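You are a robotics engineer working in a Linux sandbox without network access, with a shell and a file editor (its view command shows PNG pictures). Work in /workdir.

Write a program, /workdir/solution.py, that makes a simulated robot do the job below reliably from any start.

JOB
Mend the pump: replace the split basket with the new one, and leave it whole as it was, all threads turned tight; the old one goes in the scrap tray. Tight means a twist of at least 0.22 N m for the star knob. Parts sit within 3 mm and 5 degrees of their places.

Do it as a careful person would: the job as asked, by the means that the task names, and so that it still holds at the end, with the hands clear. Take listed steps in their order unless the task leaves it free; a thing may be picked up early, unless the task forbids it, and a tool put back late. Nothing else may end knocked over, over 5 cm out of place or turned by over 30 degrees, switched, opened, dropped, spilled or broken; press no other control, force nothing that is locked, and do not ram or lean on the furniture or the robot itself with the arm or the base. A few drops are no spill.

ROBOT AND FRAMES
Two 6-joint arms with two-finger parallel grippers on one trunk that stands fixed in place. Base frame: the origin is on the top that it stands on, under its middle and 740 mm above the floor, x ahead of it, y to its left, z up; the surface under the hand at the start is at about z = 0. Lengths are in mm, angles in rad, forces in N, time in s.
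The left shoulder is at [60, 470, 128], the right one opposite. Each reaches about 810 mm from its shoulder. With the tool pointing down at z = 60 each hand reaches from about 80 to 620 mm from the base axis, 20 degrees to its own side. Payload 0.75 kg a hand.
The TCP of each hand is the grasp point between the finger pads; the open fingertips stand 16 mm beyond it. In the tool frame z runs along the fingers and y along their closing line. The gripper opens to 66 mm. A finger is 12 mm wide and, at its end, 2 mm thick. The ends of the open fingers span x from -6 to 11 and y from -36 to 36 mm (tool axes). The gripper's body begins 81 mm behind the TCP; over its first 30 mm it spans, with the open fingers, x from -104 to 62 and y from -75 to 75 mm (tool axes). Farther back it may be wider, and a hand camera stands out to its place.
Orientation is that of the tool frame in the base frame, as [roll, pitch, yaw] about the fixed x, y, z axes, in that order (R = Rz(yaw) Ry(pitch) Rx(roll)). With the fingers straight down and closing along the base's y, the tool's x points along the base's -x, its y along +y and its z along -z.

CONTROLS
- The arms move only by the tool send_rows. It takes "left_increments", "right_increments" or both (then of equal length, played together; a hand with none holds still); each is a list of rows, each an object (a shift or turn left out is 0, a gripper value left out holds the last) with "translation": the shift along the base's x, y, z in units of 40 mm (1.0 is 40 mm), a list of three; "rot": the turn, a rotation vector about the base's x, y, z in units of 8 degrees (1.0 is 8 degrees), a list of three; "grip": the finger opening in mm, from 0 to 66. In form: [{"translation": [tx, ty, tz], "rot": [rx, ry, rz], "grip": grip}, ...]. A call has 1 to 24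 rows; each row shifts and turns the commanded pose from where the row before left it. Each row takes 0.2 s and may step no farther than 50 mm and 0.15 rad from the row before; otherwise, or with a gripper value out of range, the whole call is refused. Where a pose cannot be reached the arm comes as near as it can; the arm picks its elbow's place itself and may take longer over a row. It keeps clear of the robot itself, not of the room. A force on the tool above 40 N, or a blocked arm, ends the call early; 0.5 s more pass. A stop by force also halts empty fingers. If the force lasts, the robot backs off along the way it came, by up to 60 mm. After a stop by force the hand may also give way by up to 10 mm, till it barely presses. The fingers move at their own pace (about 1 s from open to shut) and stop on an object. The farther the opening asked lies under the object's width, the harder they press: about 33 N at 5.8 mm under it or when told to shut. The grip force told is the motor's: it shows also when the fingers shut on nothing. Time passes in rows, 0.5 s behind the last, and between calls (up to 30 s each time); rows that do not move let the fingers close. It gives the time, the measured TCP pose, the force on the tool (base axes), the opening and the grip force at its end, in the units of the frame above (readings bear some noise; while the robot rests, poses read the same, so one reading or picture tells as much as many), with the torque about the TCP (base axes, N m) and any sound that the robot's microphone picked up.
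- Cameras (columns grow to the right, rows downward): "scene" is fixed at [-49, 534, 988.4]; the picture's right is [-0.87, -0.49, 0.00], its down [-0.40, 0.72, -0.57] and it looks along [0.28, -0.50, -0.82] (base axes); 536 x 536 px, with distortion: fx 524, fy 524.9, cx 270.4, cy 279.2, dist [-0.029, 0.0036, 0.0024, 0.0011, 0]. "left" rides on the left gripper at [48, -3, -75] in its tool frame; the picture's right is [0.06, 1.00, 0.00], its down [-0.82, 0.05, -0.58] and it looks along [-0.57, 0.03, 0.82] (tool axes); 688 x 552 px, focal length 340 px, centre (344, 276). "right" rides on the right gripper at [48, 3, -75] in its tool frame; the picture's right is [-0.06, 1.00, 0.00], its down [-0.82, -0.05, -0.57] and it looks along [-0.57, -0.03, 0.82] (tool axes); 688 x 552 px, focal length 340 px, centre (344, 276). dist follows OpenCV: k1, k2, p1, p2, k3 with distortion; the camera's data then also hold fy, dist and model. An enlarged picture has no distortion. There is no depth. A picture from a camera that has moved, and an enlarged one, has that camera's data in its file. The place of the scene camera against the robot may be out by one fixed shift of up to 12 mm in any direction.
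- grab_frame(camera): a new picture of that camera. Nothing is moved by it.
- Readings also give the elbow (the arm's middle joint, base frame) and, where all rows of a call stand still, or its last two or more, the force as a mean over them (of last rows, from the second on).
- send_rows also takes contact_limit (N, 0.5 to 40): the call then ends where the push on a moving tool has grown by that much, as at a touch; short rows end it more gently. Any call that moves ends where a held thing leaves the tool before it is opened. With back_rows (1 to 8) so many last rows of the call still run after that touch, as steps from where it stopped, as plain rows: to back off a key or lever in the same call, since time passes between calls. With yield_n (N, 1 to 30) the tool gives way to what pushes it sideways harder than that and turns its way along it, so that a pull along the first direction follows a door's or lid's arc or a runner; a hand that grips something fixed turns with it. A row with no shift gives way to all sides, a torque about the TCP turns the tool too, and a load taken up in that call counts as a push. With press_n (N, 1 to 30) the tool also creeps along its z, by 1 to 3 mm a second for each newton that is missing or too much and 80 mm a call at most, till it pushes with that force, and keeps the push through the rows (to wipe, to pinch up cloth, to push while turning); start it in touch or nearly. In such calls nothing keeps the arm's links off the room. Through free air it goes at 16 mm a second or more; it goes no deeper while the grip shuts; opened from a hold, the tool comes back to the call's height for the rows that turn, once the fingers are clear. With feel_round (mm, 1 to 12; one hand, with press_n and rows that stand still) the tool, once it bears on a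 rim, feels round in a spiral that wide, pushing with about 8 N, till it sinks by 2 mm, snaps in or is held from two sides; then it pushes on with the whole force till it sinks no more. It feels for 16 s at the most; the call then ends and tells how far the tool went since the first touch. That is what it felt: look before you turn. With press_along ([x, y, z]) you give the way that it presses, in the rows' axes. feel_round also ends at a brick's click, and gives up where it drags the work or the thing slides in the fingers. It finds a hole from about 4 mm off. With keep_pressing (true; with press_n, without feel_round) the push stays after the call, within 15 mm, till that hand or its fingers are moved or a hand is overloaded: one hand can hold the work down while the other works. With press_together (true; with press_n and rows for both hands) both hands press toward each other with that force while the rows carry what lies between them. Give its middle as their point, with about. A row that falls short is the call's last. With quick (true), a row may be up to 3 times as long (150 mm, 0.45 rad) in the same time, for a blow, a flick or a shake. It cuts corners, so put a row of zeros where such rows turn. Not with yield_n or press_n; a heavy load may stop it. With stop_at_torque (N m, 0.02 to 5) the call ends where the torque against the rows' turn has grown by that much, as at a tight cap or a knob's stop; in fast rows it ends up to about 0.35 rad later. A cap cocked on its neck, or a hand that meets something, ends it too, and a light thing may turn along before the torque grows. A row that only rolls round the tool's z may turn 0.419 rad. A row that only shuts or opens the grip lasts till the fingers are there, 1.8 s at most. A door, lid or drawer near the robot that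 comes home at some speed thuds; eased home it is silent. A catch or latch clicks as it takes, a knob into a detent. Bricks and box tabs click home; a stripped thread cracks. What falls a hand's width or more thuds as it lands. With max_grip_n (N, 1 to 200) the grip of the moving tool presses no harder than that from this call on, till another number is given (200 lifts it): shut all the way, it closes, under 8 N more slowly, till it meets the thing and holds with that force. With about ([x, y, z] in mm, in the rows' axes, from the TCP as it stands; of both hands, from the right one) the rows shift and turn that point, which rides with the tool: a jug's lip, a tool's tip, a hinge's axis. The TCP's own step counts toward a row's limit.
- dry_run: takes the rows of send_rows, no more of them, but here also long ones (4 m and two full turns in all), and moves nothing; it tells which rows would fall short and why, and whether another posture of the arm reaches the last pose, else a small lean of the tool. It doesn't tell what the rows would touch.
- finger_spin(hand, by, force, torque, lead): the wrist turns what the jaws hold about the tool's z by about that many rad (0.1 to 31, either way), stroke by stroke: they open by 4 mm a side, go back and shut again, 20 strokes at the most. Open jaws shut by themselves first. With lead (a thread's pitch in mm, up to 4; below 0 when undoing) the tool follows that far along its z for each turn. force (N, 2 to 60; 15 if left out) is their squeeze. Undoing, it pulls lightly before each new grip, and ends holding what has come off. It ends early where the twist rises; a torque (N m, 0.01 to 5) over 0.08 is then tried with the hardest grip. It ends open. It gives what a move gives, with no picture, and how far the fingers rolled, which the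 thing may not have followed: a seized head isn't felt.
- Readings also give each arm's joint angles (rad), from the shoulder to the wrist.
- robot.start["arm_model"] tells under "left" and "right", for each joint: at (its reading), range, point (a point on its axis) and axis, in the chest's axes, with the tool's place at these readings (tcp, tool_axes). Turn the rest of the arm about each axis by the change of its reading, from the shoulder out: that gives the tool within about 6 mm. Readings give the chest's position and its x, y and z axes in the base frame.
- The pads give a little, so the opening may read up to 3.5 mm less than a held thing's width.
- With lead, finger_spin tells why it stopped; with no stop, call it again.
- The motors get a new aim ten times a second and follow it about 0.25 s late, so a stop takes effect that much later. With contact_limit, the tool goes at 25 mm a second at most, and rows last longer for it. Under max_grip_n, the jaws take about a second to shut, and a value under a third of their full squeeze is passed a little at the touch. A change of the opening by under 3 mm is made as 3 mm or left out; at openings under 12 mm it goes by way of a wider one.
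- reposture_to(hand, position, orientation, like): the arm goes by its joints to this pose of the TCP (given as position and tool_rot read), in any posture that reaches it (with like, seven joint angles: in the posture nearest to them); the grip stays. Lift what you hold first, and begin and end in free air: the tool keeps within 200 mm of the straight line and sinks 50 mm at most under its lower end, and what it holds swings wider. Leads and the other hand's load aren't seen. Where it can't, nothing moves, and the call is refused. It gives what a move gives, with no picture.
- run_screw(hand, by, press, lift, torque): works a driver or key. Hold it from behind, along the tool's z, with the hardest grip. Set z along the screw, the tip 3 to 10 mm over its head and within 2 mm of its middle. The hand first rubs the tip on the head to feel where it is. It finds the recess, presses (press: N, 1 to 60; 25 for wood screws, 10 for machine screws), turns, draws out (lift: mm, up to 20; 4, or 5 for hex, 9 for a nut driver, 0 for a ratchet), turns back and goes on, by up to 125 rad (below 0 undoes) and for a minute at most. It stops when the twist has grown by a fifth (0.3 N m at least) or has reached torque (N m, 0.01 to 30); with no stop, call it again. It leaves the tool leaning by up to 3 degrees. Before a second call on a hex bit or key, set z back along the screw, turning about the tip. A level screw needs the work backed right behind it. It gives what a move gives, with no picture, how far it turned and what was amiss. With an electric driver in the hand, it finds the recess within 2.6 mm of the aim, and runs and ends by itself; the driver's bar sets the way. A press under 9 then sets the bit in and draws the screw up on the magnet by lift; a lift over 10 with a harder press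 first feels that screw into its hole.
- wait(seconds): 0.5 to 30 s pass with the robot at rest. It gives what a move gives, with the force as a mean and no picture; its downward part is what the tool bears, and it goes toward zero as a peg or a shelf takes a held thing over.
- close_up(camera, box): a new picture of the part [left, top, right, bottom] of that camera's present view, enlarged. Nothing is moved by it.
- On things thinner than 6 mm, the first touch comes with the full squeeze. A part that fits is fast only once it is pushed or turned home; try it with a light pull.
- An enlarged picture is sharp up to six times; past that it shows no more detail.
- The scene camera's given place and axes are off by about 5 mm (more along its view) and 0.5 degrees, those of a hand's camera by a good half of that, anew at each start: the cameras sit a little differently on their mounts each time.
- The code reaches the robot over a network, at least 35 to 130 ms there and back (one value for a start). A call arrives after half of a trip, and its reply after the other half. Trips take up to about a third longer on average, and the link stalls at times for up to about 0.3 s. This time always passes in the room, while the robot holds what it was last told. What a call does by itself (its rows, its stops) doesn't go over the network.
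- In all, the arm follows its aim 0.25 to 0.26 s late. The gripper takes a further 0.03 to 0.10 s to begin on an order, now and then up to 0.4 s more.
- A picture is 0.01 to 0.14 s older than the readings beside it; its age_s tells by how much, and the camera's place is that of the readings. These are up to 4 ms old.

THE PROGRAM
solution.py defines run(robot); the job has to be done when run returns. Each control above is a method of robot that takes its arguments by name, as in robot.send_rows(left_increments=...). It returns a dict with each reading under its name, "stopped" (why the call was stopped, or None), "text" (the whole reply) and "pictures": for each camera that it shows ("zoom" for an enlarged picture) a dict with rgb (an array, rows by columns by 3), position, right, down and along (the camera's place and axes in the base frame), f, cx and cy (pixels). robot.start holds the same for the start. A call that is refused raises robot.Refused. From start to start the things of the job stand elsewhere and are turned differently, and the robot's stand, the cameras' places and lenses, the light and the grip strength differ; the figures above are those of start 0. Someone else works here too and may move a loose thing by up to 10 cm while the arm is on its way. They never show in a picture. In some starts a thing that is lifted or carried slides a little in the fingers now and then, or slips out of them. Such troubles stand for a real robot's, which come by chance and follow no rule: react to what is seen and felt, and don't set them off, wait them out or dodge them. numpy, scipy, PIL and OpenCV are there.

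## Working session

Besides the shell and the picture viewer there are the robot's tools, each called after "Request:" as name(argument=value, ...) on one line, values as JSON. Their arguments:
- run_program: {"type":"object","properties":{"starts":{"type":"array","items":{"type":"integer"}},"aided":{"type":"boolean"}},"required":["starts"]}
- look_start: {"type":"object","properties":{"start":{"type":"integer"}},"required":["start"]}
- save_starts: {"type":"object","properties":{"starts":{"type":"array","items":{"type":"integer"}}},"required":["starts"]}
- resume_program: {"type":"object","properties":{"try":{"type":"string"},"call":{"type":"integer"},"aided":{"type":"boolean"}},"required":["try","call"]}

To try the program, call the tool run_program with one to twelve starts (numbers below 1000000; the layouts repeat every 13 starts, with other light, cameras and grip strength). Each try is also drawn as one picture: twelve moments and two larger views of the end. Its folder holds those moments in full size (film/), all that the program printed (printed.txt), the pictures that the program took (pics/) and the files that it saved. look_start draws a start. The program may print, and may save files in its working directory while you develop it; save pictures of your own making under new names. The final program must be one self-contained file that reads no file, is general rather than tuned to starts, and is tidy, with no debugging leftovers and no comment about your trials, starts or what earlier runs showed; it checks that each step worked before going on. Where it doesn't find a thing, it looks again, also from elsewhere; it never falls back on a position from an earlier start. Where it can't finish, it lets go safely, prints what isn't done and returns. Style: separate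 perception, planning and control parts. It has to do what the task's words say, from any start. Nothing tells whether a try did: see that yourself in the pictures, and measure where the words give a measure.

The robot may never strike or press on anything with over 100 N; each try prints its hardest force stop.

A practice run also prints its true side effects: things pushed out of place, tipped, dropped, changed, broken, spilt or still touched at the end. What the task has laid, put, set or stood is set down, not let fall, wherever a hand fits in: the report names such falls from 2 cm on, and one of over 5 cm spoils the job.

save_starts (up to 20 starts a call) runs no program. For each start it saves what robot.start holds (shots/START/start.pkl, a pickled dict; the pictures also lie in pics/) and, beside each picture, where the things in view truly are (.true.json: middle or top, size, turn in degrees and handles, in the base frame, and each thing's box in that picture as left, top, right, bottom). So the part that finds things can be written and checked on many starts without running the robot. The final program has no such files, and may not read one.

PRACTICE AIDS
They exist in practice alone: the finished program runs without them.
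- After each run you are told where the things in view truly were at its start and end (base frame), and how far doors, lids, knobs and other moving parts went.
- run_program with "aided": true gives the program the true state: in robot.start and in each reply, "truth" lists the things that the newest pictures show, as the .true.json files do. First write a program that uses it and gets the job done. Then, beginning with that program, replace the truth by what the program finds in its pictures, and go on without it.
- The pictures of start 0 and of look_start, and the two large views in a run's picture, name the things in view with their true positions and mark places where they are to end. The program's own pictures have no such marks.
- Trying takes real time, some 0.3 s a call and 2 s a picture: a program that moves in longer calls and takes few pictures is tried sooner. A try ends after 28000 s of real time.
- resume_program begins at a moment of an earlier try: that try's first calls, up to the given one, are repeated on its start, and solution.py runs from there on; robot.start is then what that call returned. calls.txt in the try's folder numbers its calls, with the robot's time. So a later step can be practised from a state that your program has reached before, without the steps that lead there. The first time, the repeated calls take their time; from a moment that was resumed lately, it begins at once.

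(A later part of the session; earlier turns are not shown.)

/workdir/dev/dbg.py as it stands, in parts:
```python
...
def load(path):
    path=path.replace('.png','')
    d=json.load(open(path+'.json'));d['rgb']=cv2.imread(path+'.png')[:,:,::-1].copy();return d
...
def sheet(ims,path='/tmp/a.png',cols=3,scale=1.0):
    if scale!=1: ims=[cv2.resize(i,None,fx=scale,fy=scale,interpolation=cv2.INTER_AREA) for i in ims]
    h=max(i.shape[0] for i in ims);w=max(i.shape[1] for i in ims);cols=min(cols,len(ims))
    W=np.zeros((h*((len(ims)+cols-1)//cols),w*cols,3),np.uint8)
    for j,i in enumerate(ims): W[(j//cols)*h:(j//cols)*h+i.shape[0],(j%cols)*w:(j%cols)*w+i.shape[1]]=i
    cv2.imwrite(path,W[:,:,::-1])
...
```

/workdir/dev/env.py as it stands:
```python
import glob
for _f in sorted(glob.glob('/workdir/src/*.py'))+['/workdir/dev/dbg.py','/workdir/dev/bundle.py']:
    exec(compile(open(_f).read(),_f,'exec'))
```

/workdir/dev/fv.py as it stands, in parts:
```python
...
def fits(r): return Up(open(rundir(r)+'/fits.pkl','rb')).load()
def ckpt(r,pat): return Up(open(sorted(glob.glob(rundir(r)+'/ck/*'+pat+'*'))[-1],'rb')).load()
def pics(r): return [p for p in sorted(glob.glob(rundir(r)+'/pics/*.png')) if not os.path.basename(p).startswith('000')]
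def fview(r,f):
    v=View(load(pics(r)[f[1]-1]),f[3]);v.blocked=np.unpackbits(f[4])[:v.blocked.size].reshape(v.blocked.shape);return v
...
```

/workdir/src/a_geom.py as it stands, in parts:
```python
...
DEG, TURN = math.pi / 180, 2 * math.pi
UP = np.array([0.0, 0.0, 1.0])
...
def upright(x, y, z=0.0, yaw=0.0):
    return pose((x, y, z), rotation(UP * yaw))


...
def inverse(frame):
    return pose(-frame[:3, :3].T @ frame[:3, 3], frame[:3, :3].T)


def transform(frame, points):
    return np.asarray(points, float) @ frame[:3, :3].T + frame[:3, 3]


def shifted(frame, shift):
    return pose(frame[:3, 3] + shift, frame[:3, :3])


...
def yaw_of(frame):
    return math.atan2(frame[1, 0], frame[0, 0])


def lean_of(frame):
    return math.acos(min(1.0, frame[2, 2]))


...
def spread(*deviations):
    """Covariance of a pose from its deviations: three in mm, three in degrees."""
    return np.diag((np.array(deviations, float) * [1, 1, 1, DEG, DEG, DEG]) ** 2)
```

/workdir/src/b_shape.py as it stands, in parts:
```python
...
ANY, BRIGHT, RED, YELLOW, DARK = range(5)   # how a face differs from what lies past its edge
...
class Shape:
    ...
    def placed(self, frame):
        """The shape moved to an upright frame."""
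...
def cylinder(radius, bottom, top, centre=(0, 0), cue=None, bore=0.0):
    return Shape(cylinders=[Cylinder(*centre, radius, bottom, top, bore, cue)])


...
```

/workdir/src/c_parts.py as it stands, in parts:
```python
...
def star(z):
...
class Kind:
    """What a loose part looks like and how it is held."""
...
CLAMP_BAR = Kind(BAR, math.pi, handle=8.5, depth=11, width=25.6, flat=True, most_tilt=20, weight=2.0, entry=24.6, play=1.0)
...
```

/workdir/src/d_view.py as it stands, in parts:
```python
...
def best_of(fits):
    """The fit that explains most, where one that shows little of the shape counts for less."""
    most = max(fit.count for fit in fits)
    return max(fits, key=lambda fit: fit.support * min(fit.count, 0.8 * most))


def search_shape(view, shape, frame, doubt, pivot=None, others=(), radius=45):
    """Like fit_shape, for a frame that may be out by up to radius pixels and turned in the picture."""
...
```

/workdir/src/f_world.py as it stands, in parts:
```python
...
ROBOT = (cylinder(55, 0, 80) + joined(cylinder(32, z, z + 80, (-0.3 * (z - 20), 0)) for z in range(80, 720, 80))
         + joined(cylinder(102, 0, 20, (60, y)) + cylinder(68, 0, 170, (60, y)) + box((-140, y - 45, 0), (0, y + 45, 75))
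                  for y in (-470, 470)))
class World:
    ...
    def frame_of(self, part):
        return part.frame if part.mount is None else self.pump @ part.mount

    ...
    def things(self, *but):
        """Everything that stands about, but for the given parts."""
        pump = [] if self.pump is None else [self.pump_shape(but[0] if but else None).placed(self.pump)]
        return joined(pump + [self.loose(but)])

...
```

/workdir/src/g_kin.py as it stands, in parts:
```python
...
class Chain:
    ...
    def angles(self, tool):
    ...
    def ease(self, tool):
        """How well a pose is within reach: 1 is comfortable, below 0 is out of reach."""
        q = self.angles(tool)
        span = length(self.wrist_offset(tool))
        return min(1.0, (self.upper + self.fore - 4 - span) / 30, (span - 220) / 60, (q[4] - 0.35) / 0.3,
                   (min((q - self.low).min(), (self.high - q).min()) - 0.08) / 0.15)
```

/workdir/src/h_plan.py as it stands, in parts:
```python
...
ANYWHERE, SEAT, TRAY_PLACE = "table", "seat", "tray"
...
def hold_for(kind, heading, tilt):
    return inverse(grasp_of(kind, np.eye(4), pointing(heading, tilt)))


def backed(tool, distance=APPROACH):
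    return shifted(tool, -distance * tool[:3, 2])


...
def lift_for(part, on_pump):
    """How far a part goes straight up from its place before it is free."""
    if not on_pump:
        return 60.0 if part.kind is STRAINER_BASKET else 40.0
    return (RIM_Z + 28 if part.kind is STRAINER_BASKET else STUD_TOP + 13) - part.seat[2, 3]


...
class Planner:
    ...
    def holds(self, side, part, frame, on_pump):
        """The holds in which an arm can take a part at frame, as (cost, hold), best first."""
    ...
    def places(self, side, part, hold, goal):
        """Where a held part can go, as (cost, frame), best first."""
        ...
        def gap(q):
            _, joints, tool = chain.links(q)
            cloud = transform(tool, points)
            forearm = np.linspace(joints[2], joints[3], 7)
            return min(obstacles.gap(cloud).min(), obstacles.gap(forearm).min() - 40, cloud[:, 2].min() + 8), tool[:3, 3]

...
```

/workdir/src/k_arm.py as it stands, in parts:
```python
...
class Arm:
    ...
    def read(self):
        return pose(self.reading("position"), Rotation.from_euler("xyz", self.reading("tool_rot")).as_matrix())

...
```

```bash
cd /workdir && cat dev/fv.py dev/dbg.py; grep -v "settled\|swept\|  ->" runs/020_start12/notes.txt | cut -c1-230 | tail -32; grep review runs/020_start12/notes.txt | cut -c1-250; grep -c '!!' runs/020_start12/notes.txt
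```

```text
exec(open('/workdir/dev/env.py').read())
import sys
G=globals()
class Up(pickle.Unpickler):
    def persistent_load(s,k): return None if k=='@robot' else G[k]
def rundir(r): return sorted(glob.glob(f'/workdir/runs/*{r}*'))[-1] if not str(r).startswith('/') else r
def fits(r): return Up(open(rundir(r)+'/fits.pkl','rb')).load()
def ckpt(r,pat): return Up(open(sorted(glob.glob(rundir(r)+'/ck/*'+pat+'*'))[-1],'rb')).load()
def pics(r): return [p for p in sorted(glob.glob(rundir(r)+'/pics/*.png')) if not os.path.basename(p).startswith('000')]
def fview(r,f):
    v=View(load(pics(r)[f[1]-1]),f[3]);v.blocked=np.unpackbits(f[4])[:v.blocked.size].reshape(v.blocked.shape);return v
def fdraw(r,f,scale=1,which=7,gain=1.3):
    v=fview(r,f);im=draw(v,[(f[5],f[which],f[10])],scale,gain);cv2.putText(im,f'{f[0]} p{f[1]} {f[2]} {f[8]:.2f}/{f[9]}',(5,20),0,.7,(255,255,0),2);return im
if __name__=='__main__':
    r=sys.argv[1];F=fits(r);want=[int(a) for a in sys.argv[2:]]
    sheet([fdraw(r,f) for f in F if f[1] in want],cols=3,scale=1 if len(want)<3 else .75)
import json,pickle,glob,os,cv2,numpy as np
np.set_printoptions(precision=2,suppress=True,linewidth=200)
def load(path):
    path=path.replace('.png','')
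    d=json.load(open(path+'.json'));d['rgb']=cv2.imread(path+'.png')[:,:,::-1].copy();return d
COL=[(255,255,0),(0,255,0),(0,255,255),(255,0,255),(0,128,255)]
def draw(view,items,scale=1,gain=1.0):
    im=cv2.resize(np.clip(view.rgb*gain,0,255).astype(np.uint8),None,fx=scale,fy=scale,interpolation=cv2.INTER_CUBIC)
    for it in items:
        shape,frame=it[:2];others=it[2] if len(it)>2 else ()
        e=visible_edges(view,shape,frame,others)
        if not len(e):continue
        px,n=edge_pixels(view,e,frame)
        for p,c in zip(px,e[:,9]):
            q=(p+.5)*scale-.5
            cv2.circle(im,(int(round(q[0]*16)),int(round(q[1]*16))),12,COL[int(c)],-1,cv2.LINE_AA,4)
    return im
def sheet(ims,path='/tmp/a.png',cols=3,scale=1.0):
    if scale!=1: ims=[cv2.resize(i,None,fx=scale,fy=scale,interpolation=cv2.INTER_AREA) for i in ims]
    h=max(i.shape[0] for i in ims);w=max(i.shape[1] for i in ims);cols=min(cols,len(ims))
    W=np.zeros((h*((len(ims)+cols-1)//cols),w*cols,3),np.uint8)
    for j,i in enumerate(ims): W[(j//cols)*h:(j//cols)*h+i.shape[0],(j%cols)*w:(j%cols)*w+i.shape[1]]=i
    cv2.imwrite(path,W[:,:,::-1])
def truth(s,name=None):
    T=json.load(open(f'/workdir/shots/{s}/pics/000_scene.true.json'));T=T if isinstance(T,list) else T['things']
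    if name is None: return T
    k=[t for t in T if t['name']==name][0];return upright(*k.get('centre',k.get('top'))[:2],0,k['yaw']*DEG)
if os.path.exists('/tmp/a.png'): os.remove('/tmp/a.png')
 434    on pump True
 434   seated True [  0.5  84.2 223.  -46.3   0. ]
 434   star knob believed [ 260.5  144.1  236.4 -128.9    0. ] true [([352.0, 138.0, 15.0], -45.0, 0), ([254.0, 144.0, 237.0], -129.0, 0)]
 434  ===== star knob seat t 805.1 real 905
 434    plan left tilt 0 cost 10 None
 434    # find pump
 436      match left (1.5, 0.5) 0.88/339 [-0.4 -0.8 -0.2 -0.1  0.  -0. ] pic 102
 436    pump [176.7 133.4   0.  -82.6   0. ] true [([171.0, 133.0, 184.0], -83.0, 0)] [([180.0, 61.0, 117.0], -83.0, 0)]
 436    # find star knob
 436      !! Mishap travel the left hand has no clear way
 438      !! Mishap travel the left hand has no clear way
 438      !! Mishap travel the left hand has no clear way
 440      !! Mishap travel the left hand has no clear way
 442      match left (25.0, 6.0) 0.00/91 [0. 0. 0. 0. 0. 0.] pic 105
 444      !! Mishap travel the left hand has no clear way
 444      !! Mishap travel the left hand has no clear way
 449      !! Mishap travel the left hand has no clear way
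 449      !! Mishap travel the left hand has no clear way
 452      match left (25.0, 6.0) 0.18/89 [16.6 73.1  0.3  0.1 -0.1  1.2] pic 110
 454      match left (25.0, 6.0) 0.18/89 [36.7 80.9  0.6  0.1 -0.1  0.2] pic 111
 457      !! Mishap travel the left hand has no clear way
 459      match left (25.0, 6.0) 0.00/90 [0. 0. 0. 0. 0. 0.] pic 114
 461      !! Mishap travel the left hand has no clear way
 461      !! Mishap travel the left hand has no clear way
 465      !! Mishap travel the left hand has no clear way
 465      !! Mishap travel the left hand has no clear way
 466      !! Mishap travel the left hand has no clear way
 466      !! Mishap travel the left hand has no clear way
 466     !! Failure find the star knob is nowhere to be seen
 466  FAILED Failure('the star knob is nowhere to be seen')
 466  # EMPTY HAND
 467  END t 861.8 real 951
  78    review pump 0.81/399 [-0.  0.]; basket 0.94/154 [ 2. -0.]; tray 0.98/41 [ 3. -5.] pic 23
 135    review pump 0.87/318 [ 0. -1.]; knob 0.00/0 [0. 0.]; basket 0.94/154 [ 2. -0.]; tray 0.00/0 [0. 0.] pic 34
 162    review pump 0.90/339 [ 2. -1.]; knob 0.62/97 [ 5. -6.]; knob 0.81/36 [3. 0.]; basket 0.92/146 [ 2. -1.]; tray 0.97/39 [ 3. -5.] pic 40
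 190    review pump 0.92/389 [2. 0.]; knob 0.61/97 [ 4. -7.]; knob 0.91/35 [2. 0.]; bar 0.97/73 [ 3. -3.]; basket 0.93/154 [ 2. -0.]; tray 0.98/51 [ 3. -5.] pic 46
 218    review pump 0.93/208 [2. 0.]; knob 0.00/0 [0. 0.]; knob 0.86/35 [ 2. -1.]; bar 0.97/73 [ 3. -3.]; lid 0.84/134 [ 6. -1.]; basket 0.93/154 [ 2. -0.]; tray 0.97/37 [ 2. -3.] pic 53
 251    review pump 0.88/110 [ 2. -1.]; knob 1.00/37 [ 7. -0.]; knob 0.00/0 [0. 0.]; bar 1.00/48 [ 4. -3.]; lid 0.83/137 [ 6. -1.]; basket 0.81/143 [ 1. -2.]; tray 1.00/14 [1. 0.] pic 61
 280    review pump 0.96/245 [2. 0.]; knob 1.00/36 [ 7. -0.]; knob 0.85/34 [ 2. -1.]; bar 1.00/96 [ 3. -3.]; lid 0.60/15 [ 1. -1.]; basket 0.83/143 [ 1. -2.]; tray 1.00/32 [ 2. -3.] pic 68
 311    review pump 0.87/364 [ 1. -0.]; knob 1.00/36 [ 7. -0.]; knob 0.82/34 [ 2. -1.]; bar 1.00/96 [ 3. -3.]; basket 0.79/140 [ 2. -2.]; tray 0.93/30 [ 2. -3.] pic 76
 338    review pump 0.90/339 [ 1. -1.]; knob 0.94/36 [ 7. -0.]; knob 0.85/34 [ 2. -1.]; basket 0.86/140 [ 1. -2.]; tray 0.97/36 [ 2. -3.] pic 84
 372    review pump 0.88/339 [ 0. -2.]; knob 0.86/35 [ 2. -1.]; basket 0.80/125 [ 2. -2.]; tray 0.97/29 [ 2. -3.] pic 92
16
```

```bash
cd /workdir && python dev/fv.py 020_start8 16 18 25 28 29 39
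```

```text
(no output)
```

View /tmp/a.png

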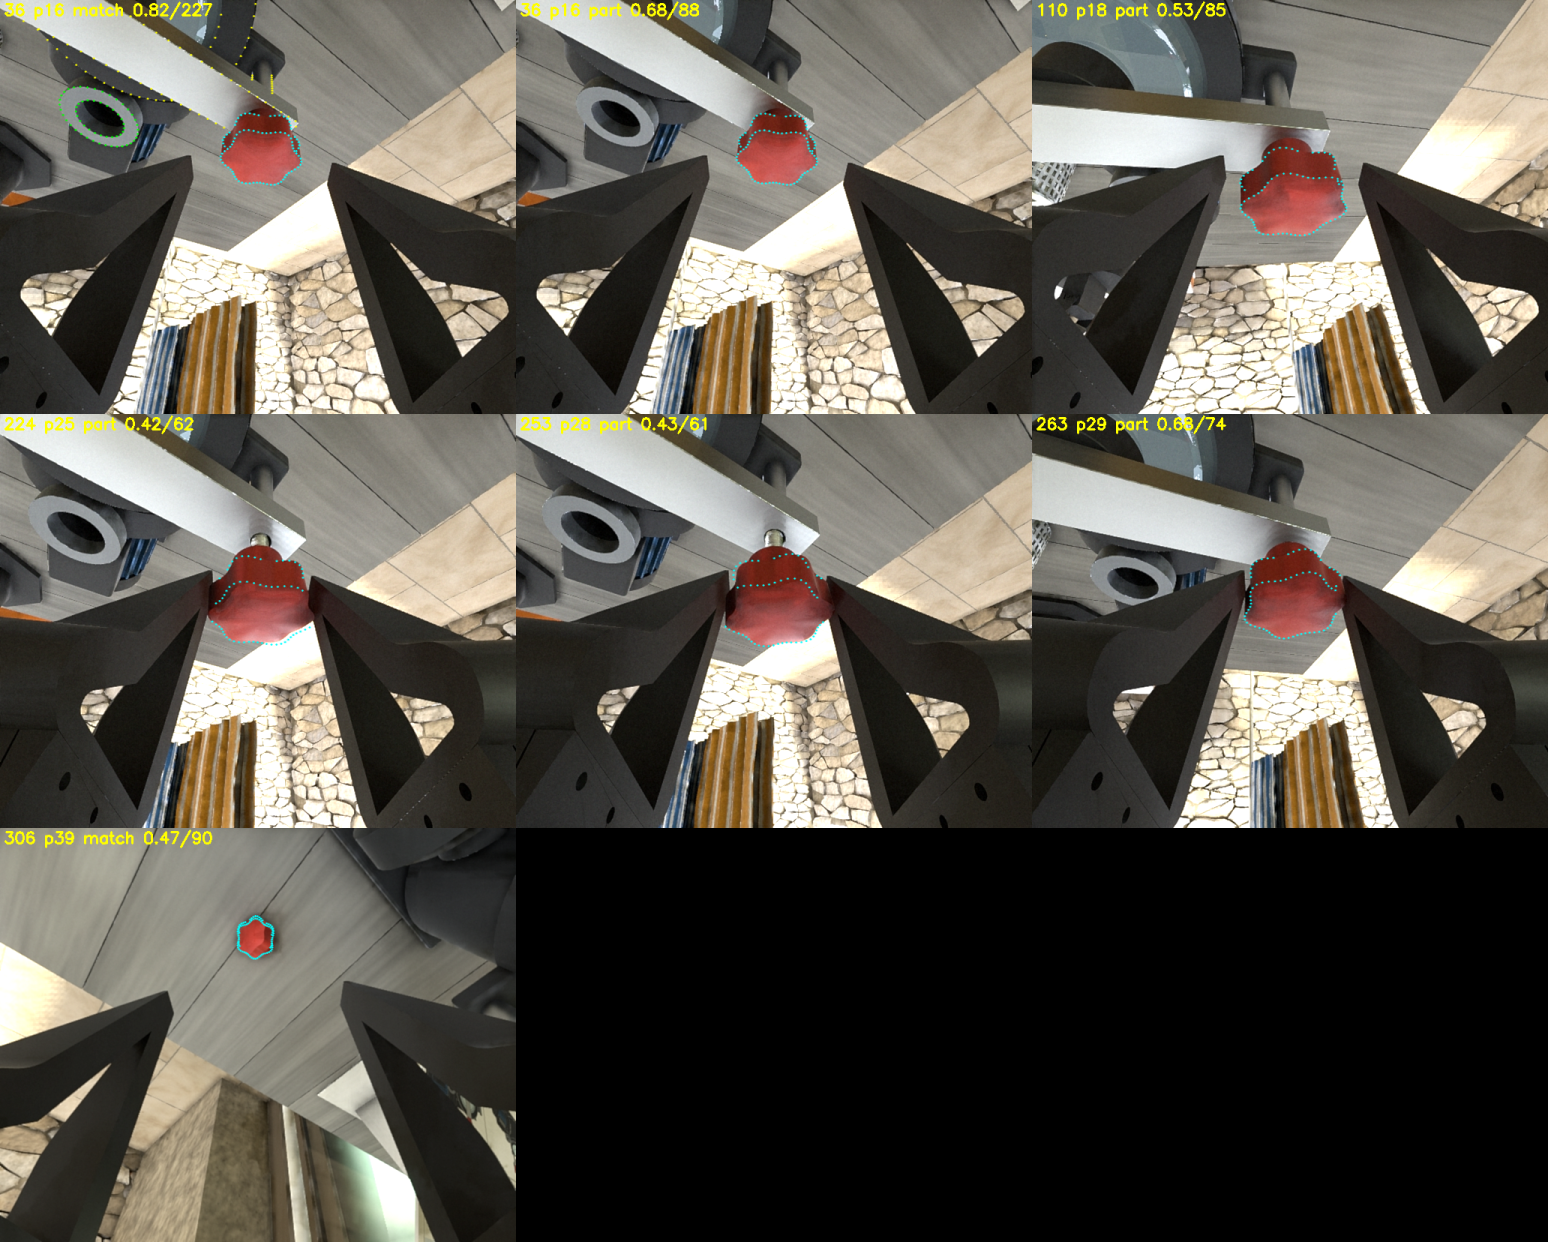

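```bash
cd /workdir && cat dev/env.py; cat > /tmp/k1.py <<'E'
exec(open('/workdir/dev/fv.py').read().split("if __name__")[0])
def variant(name):
    k=star(26.9)
    if name=='any': k.edges[:,9]=ANY
    return k+star(15.1)+cylinder(18,14,27.5)+cylinder(10.7,0,13,cue=RED)
import itertools
for run in ('020_start8','020_start12','019_'):
  for f in fits(run):
    if f[2]!='part' or len(f[5].edges)!=120: continue
    v=fview(run,f);out=[]
    for name in('red','any'):
        kind=Kind(variant(name),1);piv=transform(f[6],UP*21)
        fs=[search_shape(v,kind.shape,f[6]@upright(0,0,0,t*DEG),spread(2.5,2.5,3,3,3,12),piv,f[10],30) for t in(0,-20,20)]
        b=best_of(fs);out.append('%s %.2f/%d %s'%(name,b.support,b.count,np.r_[transform(b.frame,UP*21),np.degrees(yaw_of(b.frame))%60,np.degrees(lean_of(b.frame))].round(1)))
    print(run,f[0],f[1],'%.2f'%f[8],*out)
E
python /tmp/k1.py
```

```text
import glob
for _f in sorted(glob.glob('/workdir/src/*.py'))+['/workdir/dev/dbg.py','/workdir/dev/bundle.py']:
    exec(compile(open(_f).read(),_f,'exec'))
020_start8 36 16 0.68 red 0.68/88 [354.3   9.3 243.3  31.3   0.6] any 0.90/88 [354.3   9.3 243.3  31.6   0.4]
020_start8 76 17 0.60 red 0.65/85 [354.    9.6 245.3  41.1   1.5] any 0.88/85 [354.    9.7 245.5  41.    0.8]
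020_start8 110 18 0.53 red 0.68/85 [354.2   9.2 247.3  57.4   2. ] any 0.81/85 [354.2   9.3 247.5  57.3   1.1]
020_start8 116 20 0.69 red 0.70/88 [353.9   9.4 246.8  56.5   0.6] any 0.83/88 [354.    9.3 246.7  56.4   0.4]
020_start8 121 22 0.63 red 0.63/87 [354.1   9.3 246.9  56.5   0.4] any 0.82/87 [354.2   9.3 246.8  56.5   0.2]
020_start8 159 23 0.57 red 0.62/84 [354.2   9.2 249.   51.4   1.4] any 0.82/84 [354.2   9.3 249.2  51.    0.9]
020_start8 197 24 0.56 red 0.61/85 [354.5   9.5 250.5  40.9   1.8] any 0.82/85 [354.4   9.7 250.8  40.6   0.9]
020_start8 224 25 0.42 red 0.55/62 [355.8   9.2 257.2  24.4   4.5] any 0.73/63 [356.    9.2 257.2  24.    5.2]
020_start8 233 26 0.73 red 0.74/62 [354.5   9.6 251.2   9.4   1.2] any 0.90/62 [354.5   9.7 251.3   9.9   0.7]
020_start8 245 27 0.61 red 0.68/87 [354.4   9.5 250.9  35.5   1.8] any 0.82/87 [354.3   9.7 251.2  35.5   0.9]
020_start8 253 28 0.43 red 0.70/67 [356.3  10.4 260.3  40.6   6.1] any 0.85/68 [356.2  10.6 260.6  40.5   5.7]
020_start8 263 29 0.68 red 0.66/74 [354.4   9.4 250.9  35.5   1.1] any 0.86/74 [354.3   9.6 251.2  35.    0.6]
020_start8 274 30 0.75 red 0.73/64 [355.2   9.  253.1  42.1   1. ] any 0.86/64 [355.    9.2 253.4  42.3   0.2]
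020_start8 290 32 0.00 red 0.00/86 [354.3   9.8 251.5   8.5   0. ] any 0.22/86 [352.8   8.2 252.9   3.6   0.9]
020_start12 36 16 0.73 red 0.81/88 [260.1 143.5 244.1  37.1   1.4] any 0.93/88 [260.1 143.5 244.   37.1   0.5]
020_start12 46 17 0.67 red 0.67/83 [260.  143.8 246.1  32.    0.5] any 0.90/83 [260.  143.8 246.2  32.3   0.7]
020_start12 54 18 0.71 red 0.71/87 [260.  144.8 247.9  15.9   0.6] any 0.92/87 [260.  144.9 248.   16.    0.8]
020_start12 61 19 0.76 red 0.78/86 [260.  144.9 250.2  10.8   0.9] any 0.91/86 [260.  145.  250.3  11.    0.6]
020_start12 68 20 0.77 red 0.78/87 [259.8 144.6 251.2   6.5   0.4] any 0.95/86 [259.9 144.6 251.4   6.8   0.5]
020_start12 73 21 0.80 red 0.80/66 [260.9 144.5 258.1  34.9   0.4] any 0.97/65 [260.8 144.5 258.2  35.    0.5]
020_start12 76 22 0.83 red 0.84/63 [261.6 145.2 282.   35.2   0.6] any 0.94/63 [261.6 145.3 282.2  34.9   0.8]
020_start12 79 24 0.83 red 0.81/63 [499.9 440.4  62.5   0.9   0.5] any 0.97/63 [499.9 440.3  62.6   0.5   0.4]
020_start12 95 27 0.70 red 0.77/83 [ 93.1 121.9 244.5  38.3   1.9] any 0.93/83 [ 93.1 121.8 244.2  37.8   0.5]
020_start12 103 28 0.82 red 0.83/84 [ 92.9 121.9 245.9  31.2   0.4] any 0.94/85 [ 92.9 121.9 246.1  31.3   0.3]
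020_start12 110 29 0.76 red 0.76/83 [ 92.8 122.1 248.   19.4   0.2] any 0.88/83 [ 92.9 122.  248.2  19.6   0.4]
020_start12 117 30 0.77 red 0.78/82 [ 93.  122.3 250.2  14.9   0.4] any 0.93/83 [ 93.  122.2 250.3  15.1   0.3]
020_start12 124 31 0.77 red 0.77/83 [ 93.2 122.4 251.1   9.4   0.7] any 0.89/83 [ 93.2 122.3 251.4   9.6   0.4]
020_start12 129 32 0.80 red 0.85/65 [ 93.9 122.2 259.8  38.3   1.2] any 0.98/65 [ 94.  122.2 259.5  38.1   0.6]
020_start12 132 33 0.78 red 0.78/59 [ 94.1 123.1 282.9  38.2   0.9] any 0.97/62 [ 94.1 123.2 283.1  38.2   0.7]
020_start12 136 35 0.86 red 0.86/58 [358.6 139.7  62.2  15.4   0.9] any 1.00/58 [358.5 139.7  62.3  15.7   0.2]
020_start12 370 91 0.76 red 0.76/63 [504.2 440.   60.3  59.8   0.3] any 0.94/63 [504.1 440.   60.4  59.6   0.1]
020_start12 373 93 0.81 red 0.81/63 [259.8 143.7 267.6  34.9   0.5] any 0.95/63 [259.8 143.7 267.6  35.1   0.3]
020_start12 375 94 0.81 red 0.81/63 [260.  144.9 259.   35.7   0.1] any 0.92/63 [259.9 144.9 259.1  35.9   0.5]
020_start12 386 95 0.84 red 0.85/68 [260.1 144.5 251.5   8.5   0.7] any 0.94/68 [260.1 144.5 251.4   8.4   0.7]
020_start12 391 96 0.82 red 0.83/87 [260.5 144.3 251.8   8.5   0.9] any 0.92/87 [260.4 144.4 251.6   8.5   0.5]
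020_start12 398 97 0.80 red 0.79/86 [260.5 144.1 249.8  16.5   0.8] any 0.94/85 [260.5 144.1 249.7  16.6   0.5]
020_start12 405 98 0.77 red 0.82/83 [260.5 144.1 247.8  22.3   0.6] any 0.92/83 [260.5 144.1 247.8  22.2   0.5]
020_start12 412 99 0.81 red 0.81/83 [260.5 143.9 245.6  26.8   0.2] any 0.93/83 [260.4 144.  245.5  26.8   0.5]
020_start12 420 100 0.83 red 0.83/87 [260.6 144.2 243.8   9.5   0.2] any 0.91/87 [260.6 144.2 243.9   9.5   0.2]
020_start12 434 101 0.75 red 0.76/88 [260.4 144.3 243.4  51.5   0.6] any 0.92/88 [260.4 144.3 243.3  51.3   0.4]
019_ 355 4 0.77 red 0.25/61 [476.1 339.7  60.3   8.4   2.4] any 0.44/62 [485.5 346.1  63.2  59.6   0.6]
019_ 357 5 0.85 red 0.77/61 [259.6  98.2 279.5  33.8   0.6] any 1.00/61 [259.6  98.2 279.6  33.9   0.2]
019_ 360 6 0.84 red 0.84/62 [261.7  95.1 261.6  33.6   0.7] any 0.95/62 [261.7  95.4 262.4  33.9   1.1]
019_ 372 7 0.86 red 0.83/63 [261.9  93.3 256.7   5.1   0.4] any 0.94/63 [262.   93.5 257.3   5.1   0.8]
019_ 377 8 0.84 red 0.84/86 [262.2  91.4 249.5   1.6   1.6] any 0.88/86 [262.2  91.4 249.4   1.6   1.4]
019_ 384 9 0.80 red 0.84/87 [262.8  97.1 248.1   3.5   1.1] any 0.94/87 [262.8  97.1 248.2   3.5   1. ]
019_ 391 10 0.81 red 0.80/85 [264.2  94.5 247.8  14.7   0.3] any 0.93/85 [264.2  94.4 247.9  14.7   0.4]
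019_ 398 11 0.78 red 0.81/83 [263.   96.3 244.7  20.3   0.1] any 0.93/83 [263.   96.2 244.8  20.3   0.1]
019_ 406 12 0.93 red 0.80/83 [262.1  96.3 244.7  25.9   1.3] any 0.94/83 [262.1  96.3 244.9  25.9   1.4]
019_ 422 14 0.85 red 0.03/86 [265.6  95.1 244.3  59.4   0. ] any 0.41/86 [260.6  93.5 243.6  52.4   1.1]
019_ 434 18 0.94 red 0.23/64 [473.8 182.9  54.   54.    1.9] any 0.40/63 [473.9 182.8  55.5  50.7   0.8]
019_ 437 19 0.83 red 0.94/63 [ 95.  101.4 274.8  34.3   0.1] any 0.97/63 [ 95.  101.5 274.8  34.3   0.2]
019_ 439 20 0.95 red 0.86/64 [ 95.4 101.  260.1  34.3   0.5] any 0.95/63 [ 95.3 101.  260.   33.9   0.1]
019_ 449 21 0.89 red 0.94/65 [ 95.6 101.9 253.7   6.4   0.8] any 0.95/66 [ 95.4 101.8 253.3   5.8   0.5]
019_ 454 22 0.78 red 0.87/83 [ 95.6 103.2 252.1   1.8   1.2] any 0.95/83 [ 95.6 103.2 252.2   1.8   1. ]
019_ 461 23 0.73 red 0.78/83 [ 94.9 102.3 248.6   4.    0.8] any 0.95/83 [ 94.9 102.2 248.6   4.1   0.9]
019_ 468 24 0.78 red 0.76/83 [ 95.6 102.7 247.9  13.3   1.1] any 0.92/83 [ 95.6 102.8 248.   13.3   0.1]
019_ 474 25 0.80 red 0.80/83 [ 95.1 101.9 245.9  21.    0.3] any 0.95/83 [ 95.1 101.9 246.   21.2   0.5]
019_ 482 26 0.76 red 0.80/85 [ 95.  101.8 242.5  26.3   0.7] any 0.94/85 [ 95.  101.8 242.6  26.5   0.8]
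019_ 528 28 0.82 red 0.05/87 [ 95.  102.7 244.1  29.4   0.1] any 0.48/87 [ 99.3 102.1 247.   33.2   0.7]
```

```bash
cd /workdir && cat > dev/tmap.py <<'E'
exec(open('/workdir/dev/fv.py').read().split("if __name__")[0])
def tmap(job):
    w=job.world;T=w.table;im=np.zeros(T.bare.shape+(3,),np.uint8);im[T.bare]=(120,120,120)
    im[(w.things()+ROBOT).gap(T.grid+UP*10)<0]=(200,60,60)
    for p in w.parts:
        if p.berth is not None: im[p.kind.shape.placed(p.berth).gap(T.grid+UP*10)<0]=(60,200,60)
    return cv2.resize(np.ascontiguousarray(im[::-1,::-1].transpose(1,0,2)),None,fx=2,fy=2,interpolation=0)
if __name__=='__main__':
    r=sys.argv[1];n,job=ckpt(r,sys.argv[2] if len(sys.argv)>2 else 'end')
    sc=[p for p in pics(r) if 'scene' in p]
    sheet([tmap(job),load(sc[-1])['rgb']],cols=2)
    for p in job.world.parts: print(p.name,None if p.berth is None else p.berth[:2,3])
E
python dev/tmap.py 020_start2; grep -v "settled\|swept\|  ->" runs/020_start2/notes.txt | cut -c1-200 | tail -32
```

```text
star knob None
star knob None
clamp bar None
strainer lid [ 420. -480.]
split basket None
new basket None
scrap tray None
   5  calibrate left True [ 47.6  -2.1 -74.9]
   8  calibrate right True [ 48.1   1.8 -75.7]
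   8  # find pump
  12    match right (25.0, 6.0) 0.76/370 [-20.6   4.3  -4.1   0.1   2.3   1.4] pic 4
  12  pump [ 391.5  -85.5    0.  -144.7    0. ] true [([388.0, -84.0, 184.0], -146.0, 0)] [([328.0, -125.0, 117.0], -146.0, 0)]
  12  # find pump
  15    match left (1.5, 0.5) 0.79/428 [-0.9 -5.4  5.4 -0.8 -0.7 -1.2] pic 5
  15  pump [ 391.4  -85.3    0.  -144.8    0. ] true [([388.0, -84.0, 184.0], -146.0, 0)] [([328.0, -125.0, 117.0], -146.0, 0)]
  17  # find new basket
  20    match left (25.0, 6.0) 0.36/160 [-4.1  3.1 -0.7  0.1  0.1 -3.6] pic 8
  23    match right (25.0, 6.0) 0.35/160 [19.8  9.9 -0.1 -0.1 -0.  -1.2] pic 9
  28    match left (25.0, 6.0) 0.30/157 [-8.2  8.3 -0.3 -0.   0.1  5.3] pic 11
  30    match left (25.0, 6.0) 0.33/160 [ 4.3 -2.2 -1.6 -0.   0.1 -0.7] pic 12
  35    match right (25.0, 6.0) 0.96/159 [-1.   2.  -0.   0.4  0.6 -0.1] pic 14
  35  new basket believed [ 265.1 -361.    63.    89.3    0. ] true [([264.0, -365.0, 64.0], 88.0, 0)]
  35  # find scrap tray
  39    match left (25.0, 6.0) 0.97/73 [ 2.   6.3 -2.8  0.2  0.   1.3] pic 16
  39  scrap tray believed [402.5 185.1  17.5   1.2   0. ] true [([400.0, 185.0, 4.0], -90.0, None), ([400.0, 185.0, 18.0], -90.0, 0)]
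  47  FAILED Failure('there is no room on the table for the parts')
  47  # EMPTY HAND
  48  END t 96.1 real 88
```

View /tmp/a.png

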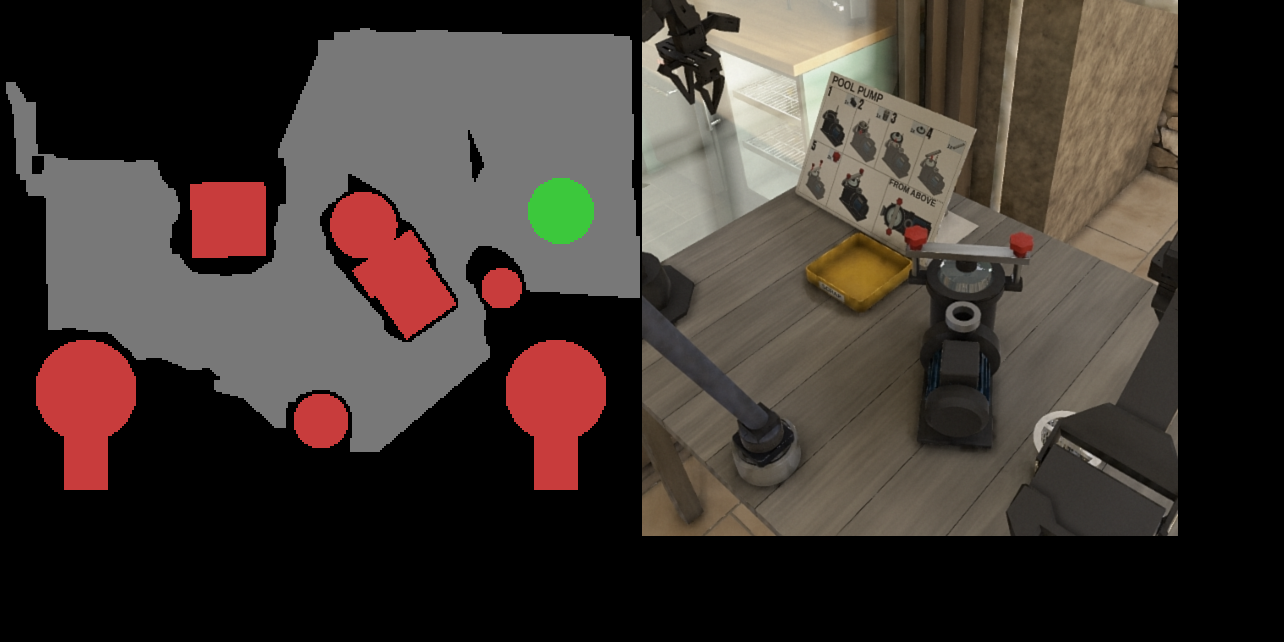

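```bash
cd /workdir && cat > /tmp/p1.py <<'E'
exec(open('/workdir/dev/fv.py').read().split("if __name__")[0])
n,job=ckpt('020_start2','end');w=job.world;P=job.planner
for part in [w.bar,w.lid]+w.knobs+[w.old]:
  fr=w.frame_of(part)
  for side in P.chains:
    H=P.holds(side,part,fr,True)
    print(part.name,side,[(round(c),round(math.degrees(math.acos(min(1,-h[2,2]))))) for c,h in H[:5]],[len(P.places(side,part,h,ANYWHERE)) for c,h in H[:2]])
fr=w.frame_of(w.bar)
for side in P.chains:
  for head in(0,math.pi):
    for t in(0,10,20,30):
        tool=fr@inverse(hold_for(CLAMP_BAR,head,t*DEG));c=P.chains[side]
        print(side,head,t,[round(c.ease(x),2) for x in(tool,shifted(tool,UP*lift_for(w.bar,True)),backed(tool))],c.angles(tool))
E
python /tmp/p1.py; cat dev/plansim.py
```

```text
clamp bar left [] []
clamp bar right [] []
strainer lid left [] []
strainer lid right [(17, 18), (18, 20), (19, 16), (21, 16), (21, 18)] [28, 28]
star knob left [] []
star knob right [(19, 6), (20, 8), (21, 10), (24, 12), (28, 14)] [26, 27]
star knob left [(51, 22), (52, 24)] [30, 30]
star knob right [(37, 14), (38, 16), (39, 18), (40, 20), (44, 22)] [32, 29]
split basket left [] []
split basket right [(19, 20), (19, 25), (30, 30), (42, 35)] [26, 26]
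left 0 0 [-3.78, -4.33, -4.29] [-1.03  1.14  0.    0.    2.   -0.08]
left 0 10 [-2.64, -3.21, -2.99] [-1.04  1.12  0.    0.01  1.85 -0.07]
left 0 20 [-1.44, -2.03, -1.61] [-1.04  1.11  0.    0.03  1.68 -0.08]
left 0 30 [-0.22, -0.82, -0.19] [-1.05  1.1   0.    0.05  1.51 -0.08]
left 3.141592653589793 0 [-3.63, -4.19, -4.14] [-1.03  1.13  0.    0.    2.01  3.07]
left 3.141592653589793 10 [-4.7, -5.23, -5.36] [-1.03  1.16  0.   -0.01  2.16  3.06]
left 3.141592653589793 20 [-5.68, -6.17, -6.47] [-1.03  1.19  0.   -0.03  2.3   3.06]
left 3.141592653589793 30 [-6.53, -6.99, -7.44] [-1.02  1.22  0.   -0.05  2.44  3.05]
right 0 0 [0.42, np.float64(-0.26), np.float64(-0.23)] [0.85 0.8  0.47 0.   1.87 1.81]
right 0 10 [0.18, -0.48, -0.47] [ 0.92  0.87  0.35 -0.18  1.96  1.82]
right 0 20 [-0.02, -0.65, -0.7] [ 0.99  0.97  0.21 -0.37  2.07  1.78]
right 0 30 [np.float64(-0.44), -0.77, -0.87] [ 1.05  1.1   0.   -0.59  2.18  1.69]
right 3.141592653589793 0 [0.38, -0.28, -0.24] [ 0.86  0.81  0.45  0.    1.88 -1.32]
right 3.141592653589793 10 [0.65, -0.02, 0.07] [ 0.79  0.76  0.56  0.18  1.79 -1.35]
right 3.141592653589793 20 [0.95, 0.29, 0.41] [ 0.72  0.72  0.66  0.35  1.72 -1.4 ]
right 3.141592653589793 30 [1.0, 0.64, 0.78] [ 0.66  0.69  0.75  0.53  1.66 -1.47]
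exec(open('/workdir/dev/env.py').read())
import time,sys
def setup(s):
    st=pickle.load(open(f'/workdir/shots/{s}/start.pkl','rb'));W=World();W.pump=truth(s,'strainer lid');W.new.frame=truth(s,'new basket');W.tray.frame=truth(s,'scrap tray')
    v=View(st['pictures']['scene']);f=search_shape(v,W.pump_shape(),W.pump,spread(15,15,.1,.01,.01,.01),radius=21);v.frame=W.pump@inverse(f.frame)@v.frame
    W.table.observe(v,W.things());return W,Planner(W,{k:Chain(st,k) for k in('left','right')})
def sim(s,pre=None):
    W,P=setup(s);out=[];t0=time.time()
    if pre: pre(W)
    L=[t for t in truth(s) if t['name']=='leaflet'];leaf=Shape()
    for t in L: leaf=joined(box((-210,-96+z*.72,z),(210,97,z+20)) for z in range(0,260,20)).placed(upright(*t['centre'][:2],0,t['yaw']*DEG))
    worst=1e3;out.append(str(P.keep_berths([W.lid,W.bar]+W.knobs)))
    for part,goal in [(k,ANYWHERE) for k in W.knobs+[W.bar,W.lid]]+[(W.old,TRAY_PLACE)]+[(k,SEAT) for k in [W.new,W.lid,W.bar]+W.knobs]:
        for leg in range(3):
            c=P.carry(part,goal)
            if c is None: out.append(part.name+' NONE');return out
            src=W.frame_of(part);on=part.mount is not None
            dst=c.relay if c.relay is not None else P.places(c.side,part,c.hold,goal)[0][1];to=goal==SEAT and c.relay is None
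            part.mount=part.frame=None
            a,b=shifted(src@inverse(c.hold),UP*lift_for(part,on)),shifted(dst@inverse(c.hold),UP*lift_for(part,to))
            pts=np.vstack([P.hands[part.kind],transform(c.hold,part.kind.shape.skin())])
            r=P.route(c.side,a,b,pts,W.things()+ROBOT);ch=P.chains[c.side]
            if r:
                Q=[ch.angles(x) for x in [src@inverse(c.hold),a]+r+[dst@inverse(c.hold)]]
                worst=min([worst]+[leaf.gap(transform(ch.tool(q),pts)).min() for u,w in zip(Q,Q[1:]) for q in np.linspace(u,w,8)])
            if to: part.mount=inverse(W.pump)@dst
            else: part.frame=dst
            out.append(f"{part.name.split()[-1][:3]}:{c.side[0]}{tilt_of(c.hold)/DEG:.0f}c{c.cost:.0f}"+(f"@{dst[0,3]:.0f},{dst[1,3]:.0f}" if not to and goal!=TRAY_PLACE else '')+('R' if c.relay is not None else '')+f"/{len(r) if r else 'X'}")
            if c.relay is None:break
    return out+[f'leaf{worst:.0f}',f'{time.time()-t0:.0f}s']
if __name__=='__main__':
    for s in map(int,sys.argv[1:]): print(s,' '.join(sim(s)),flush=True)
```

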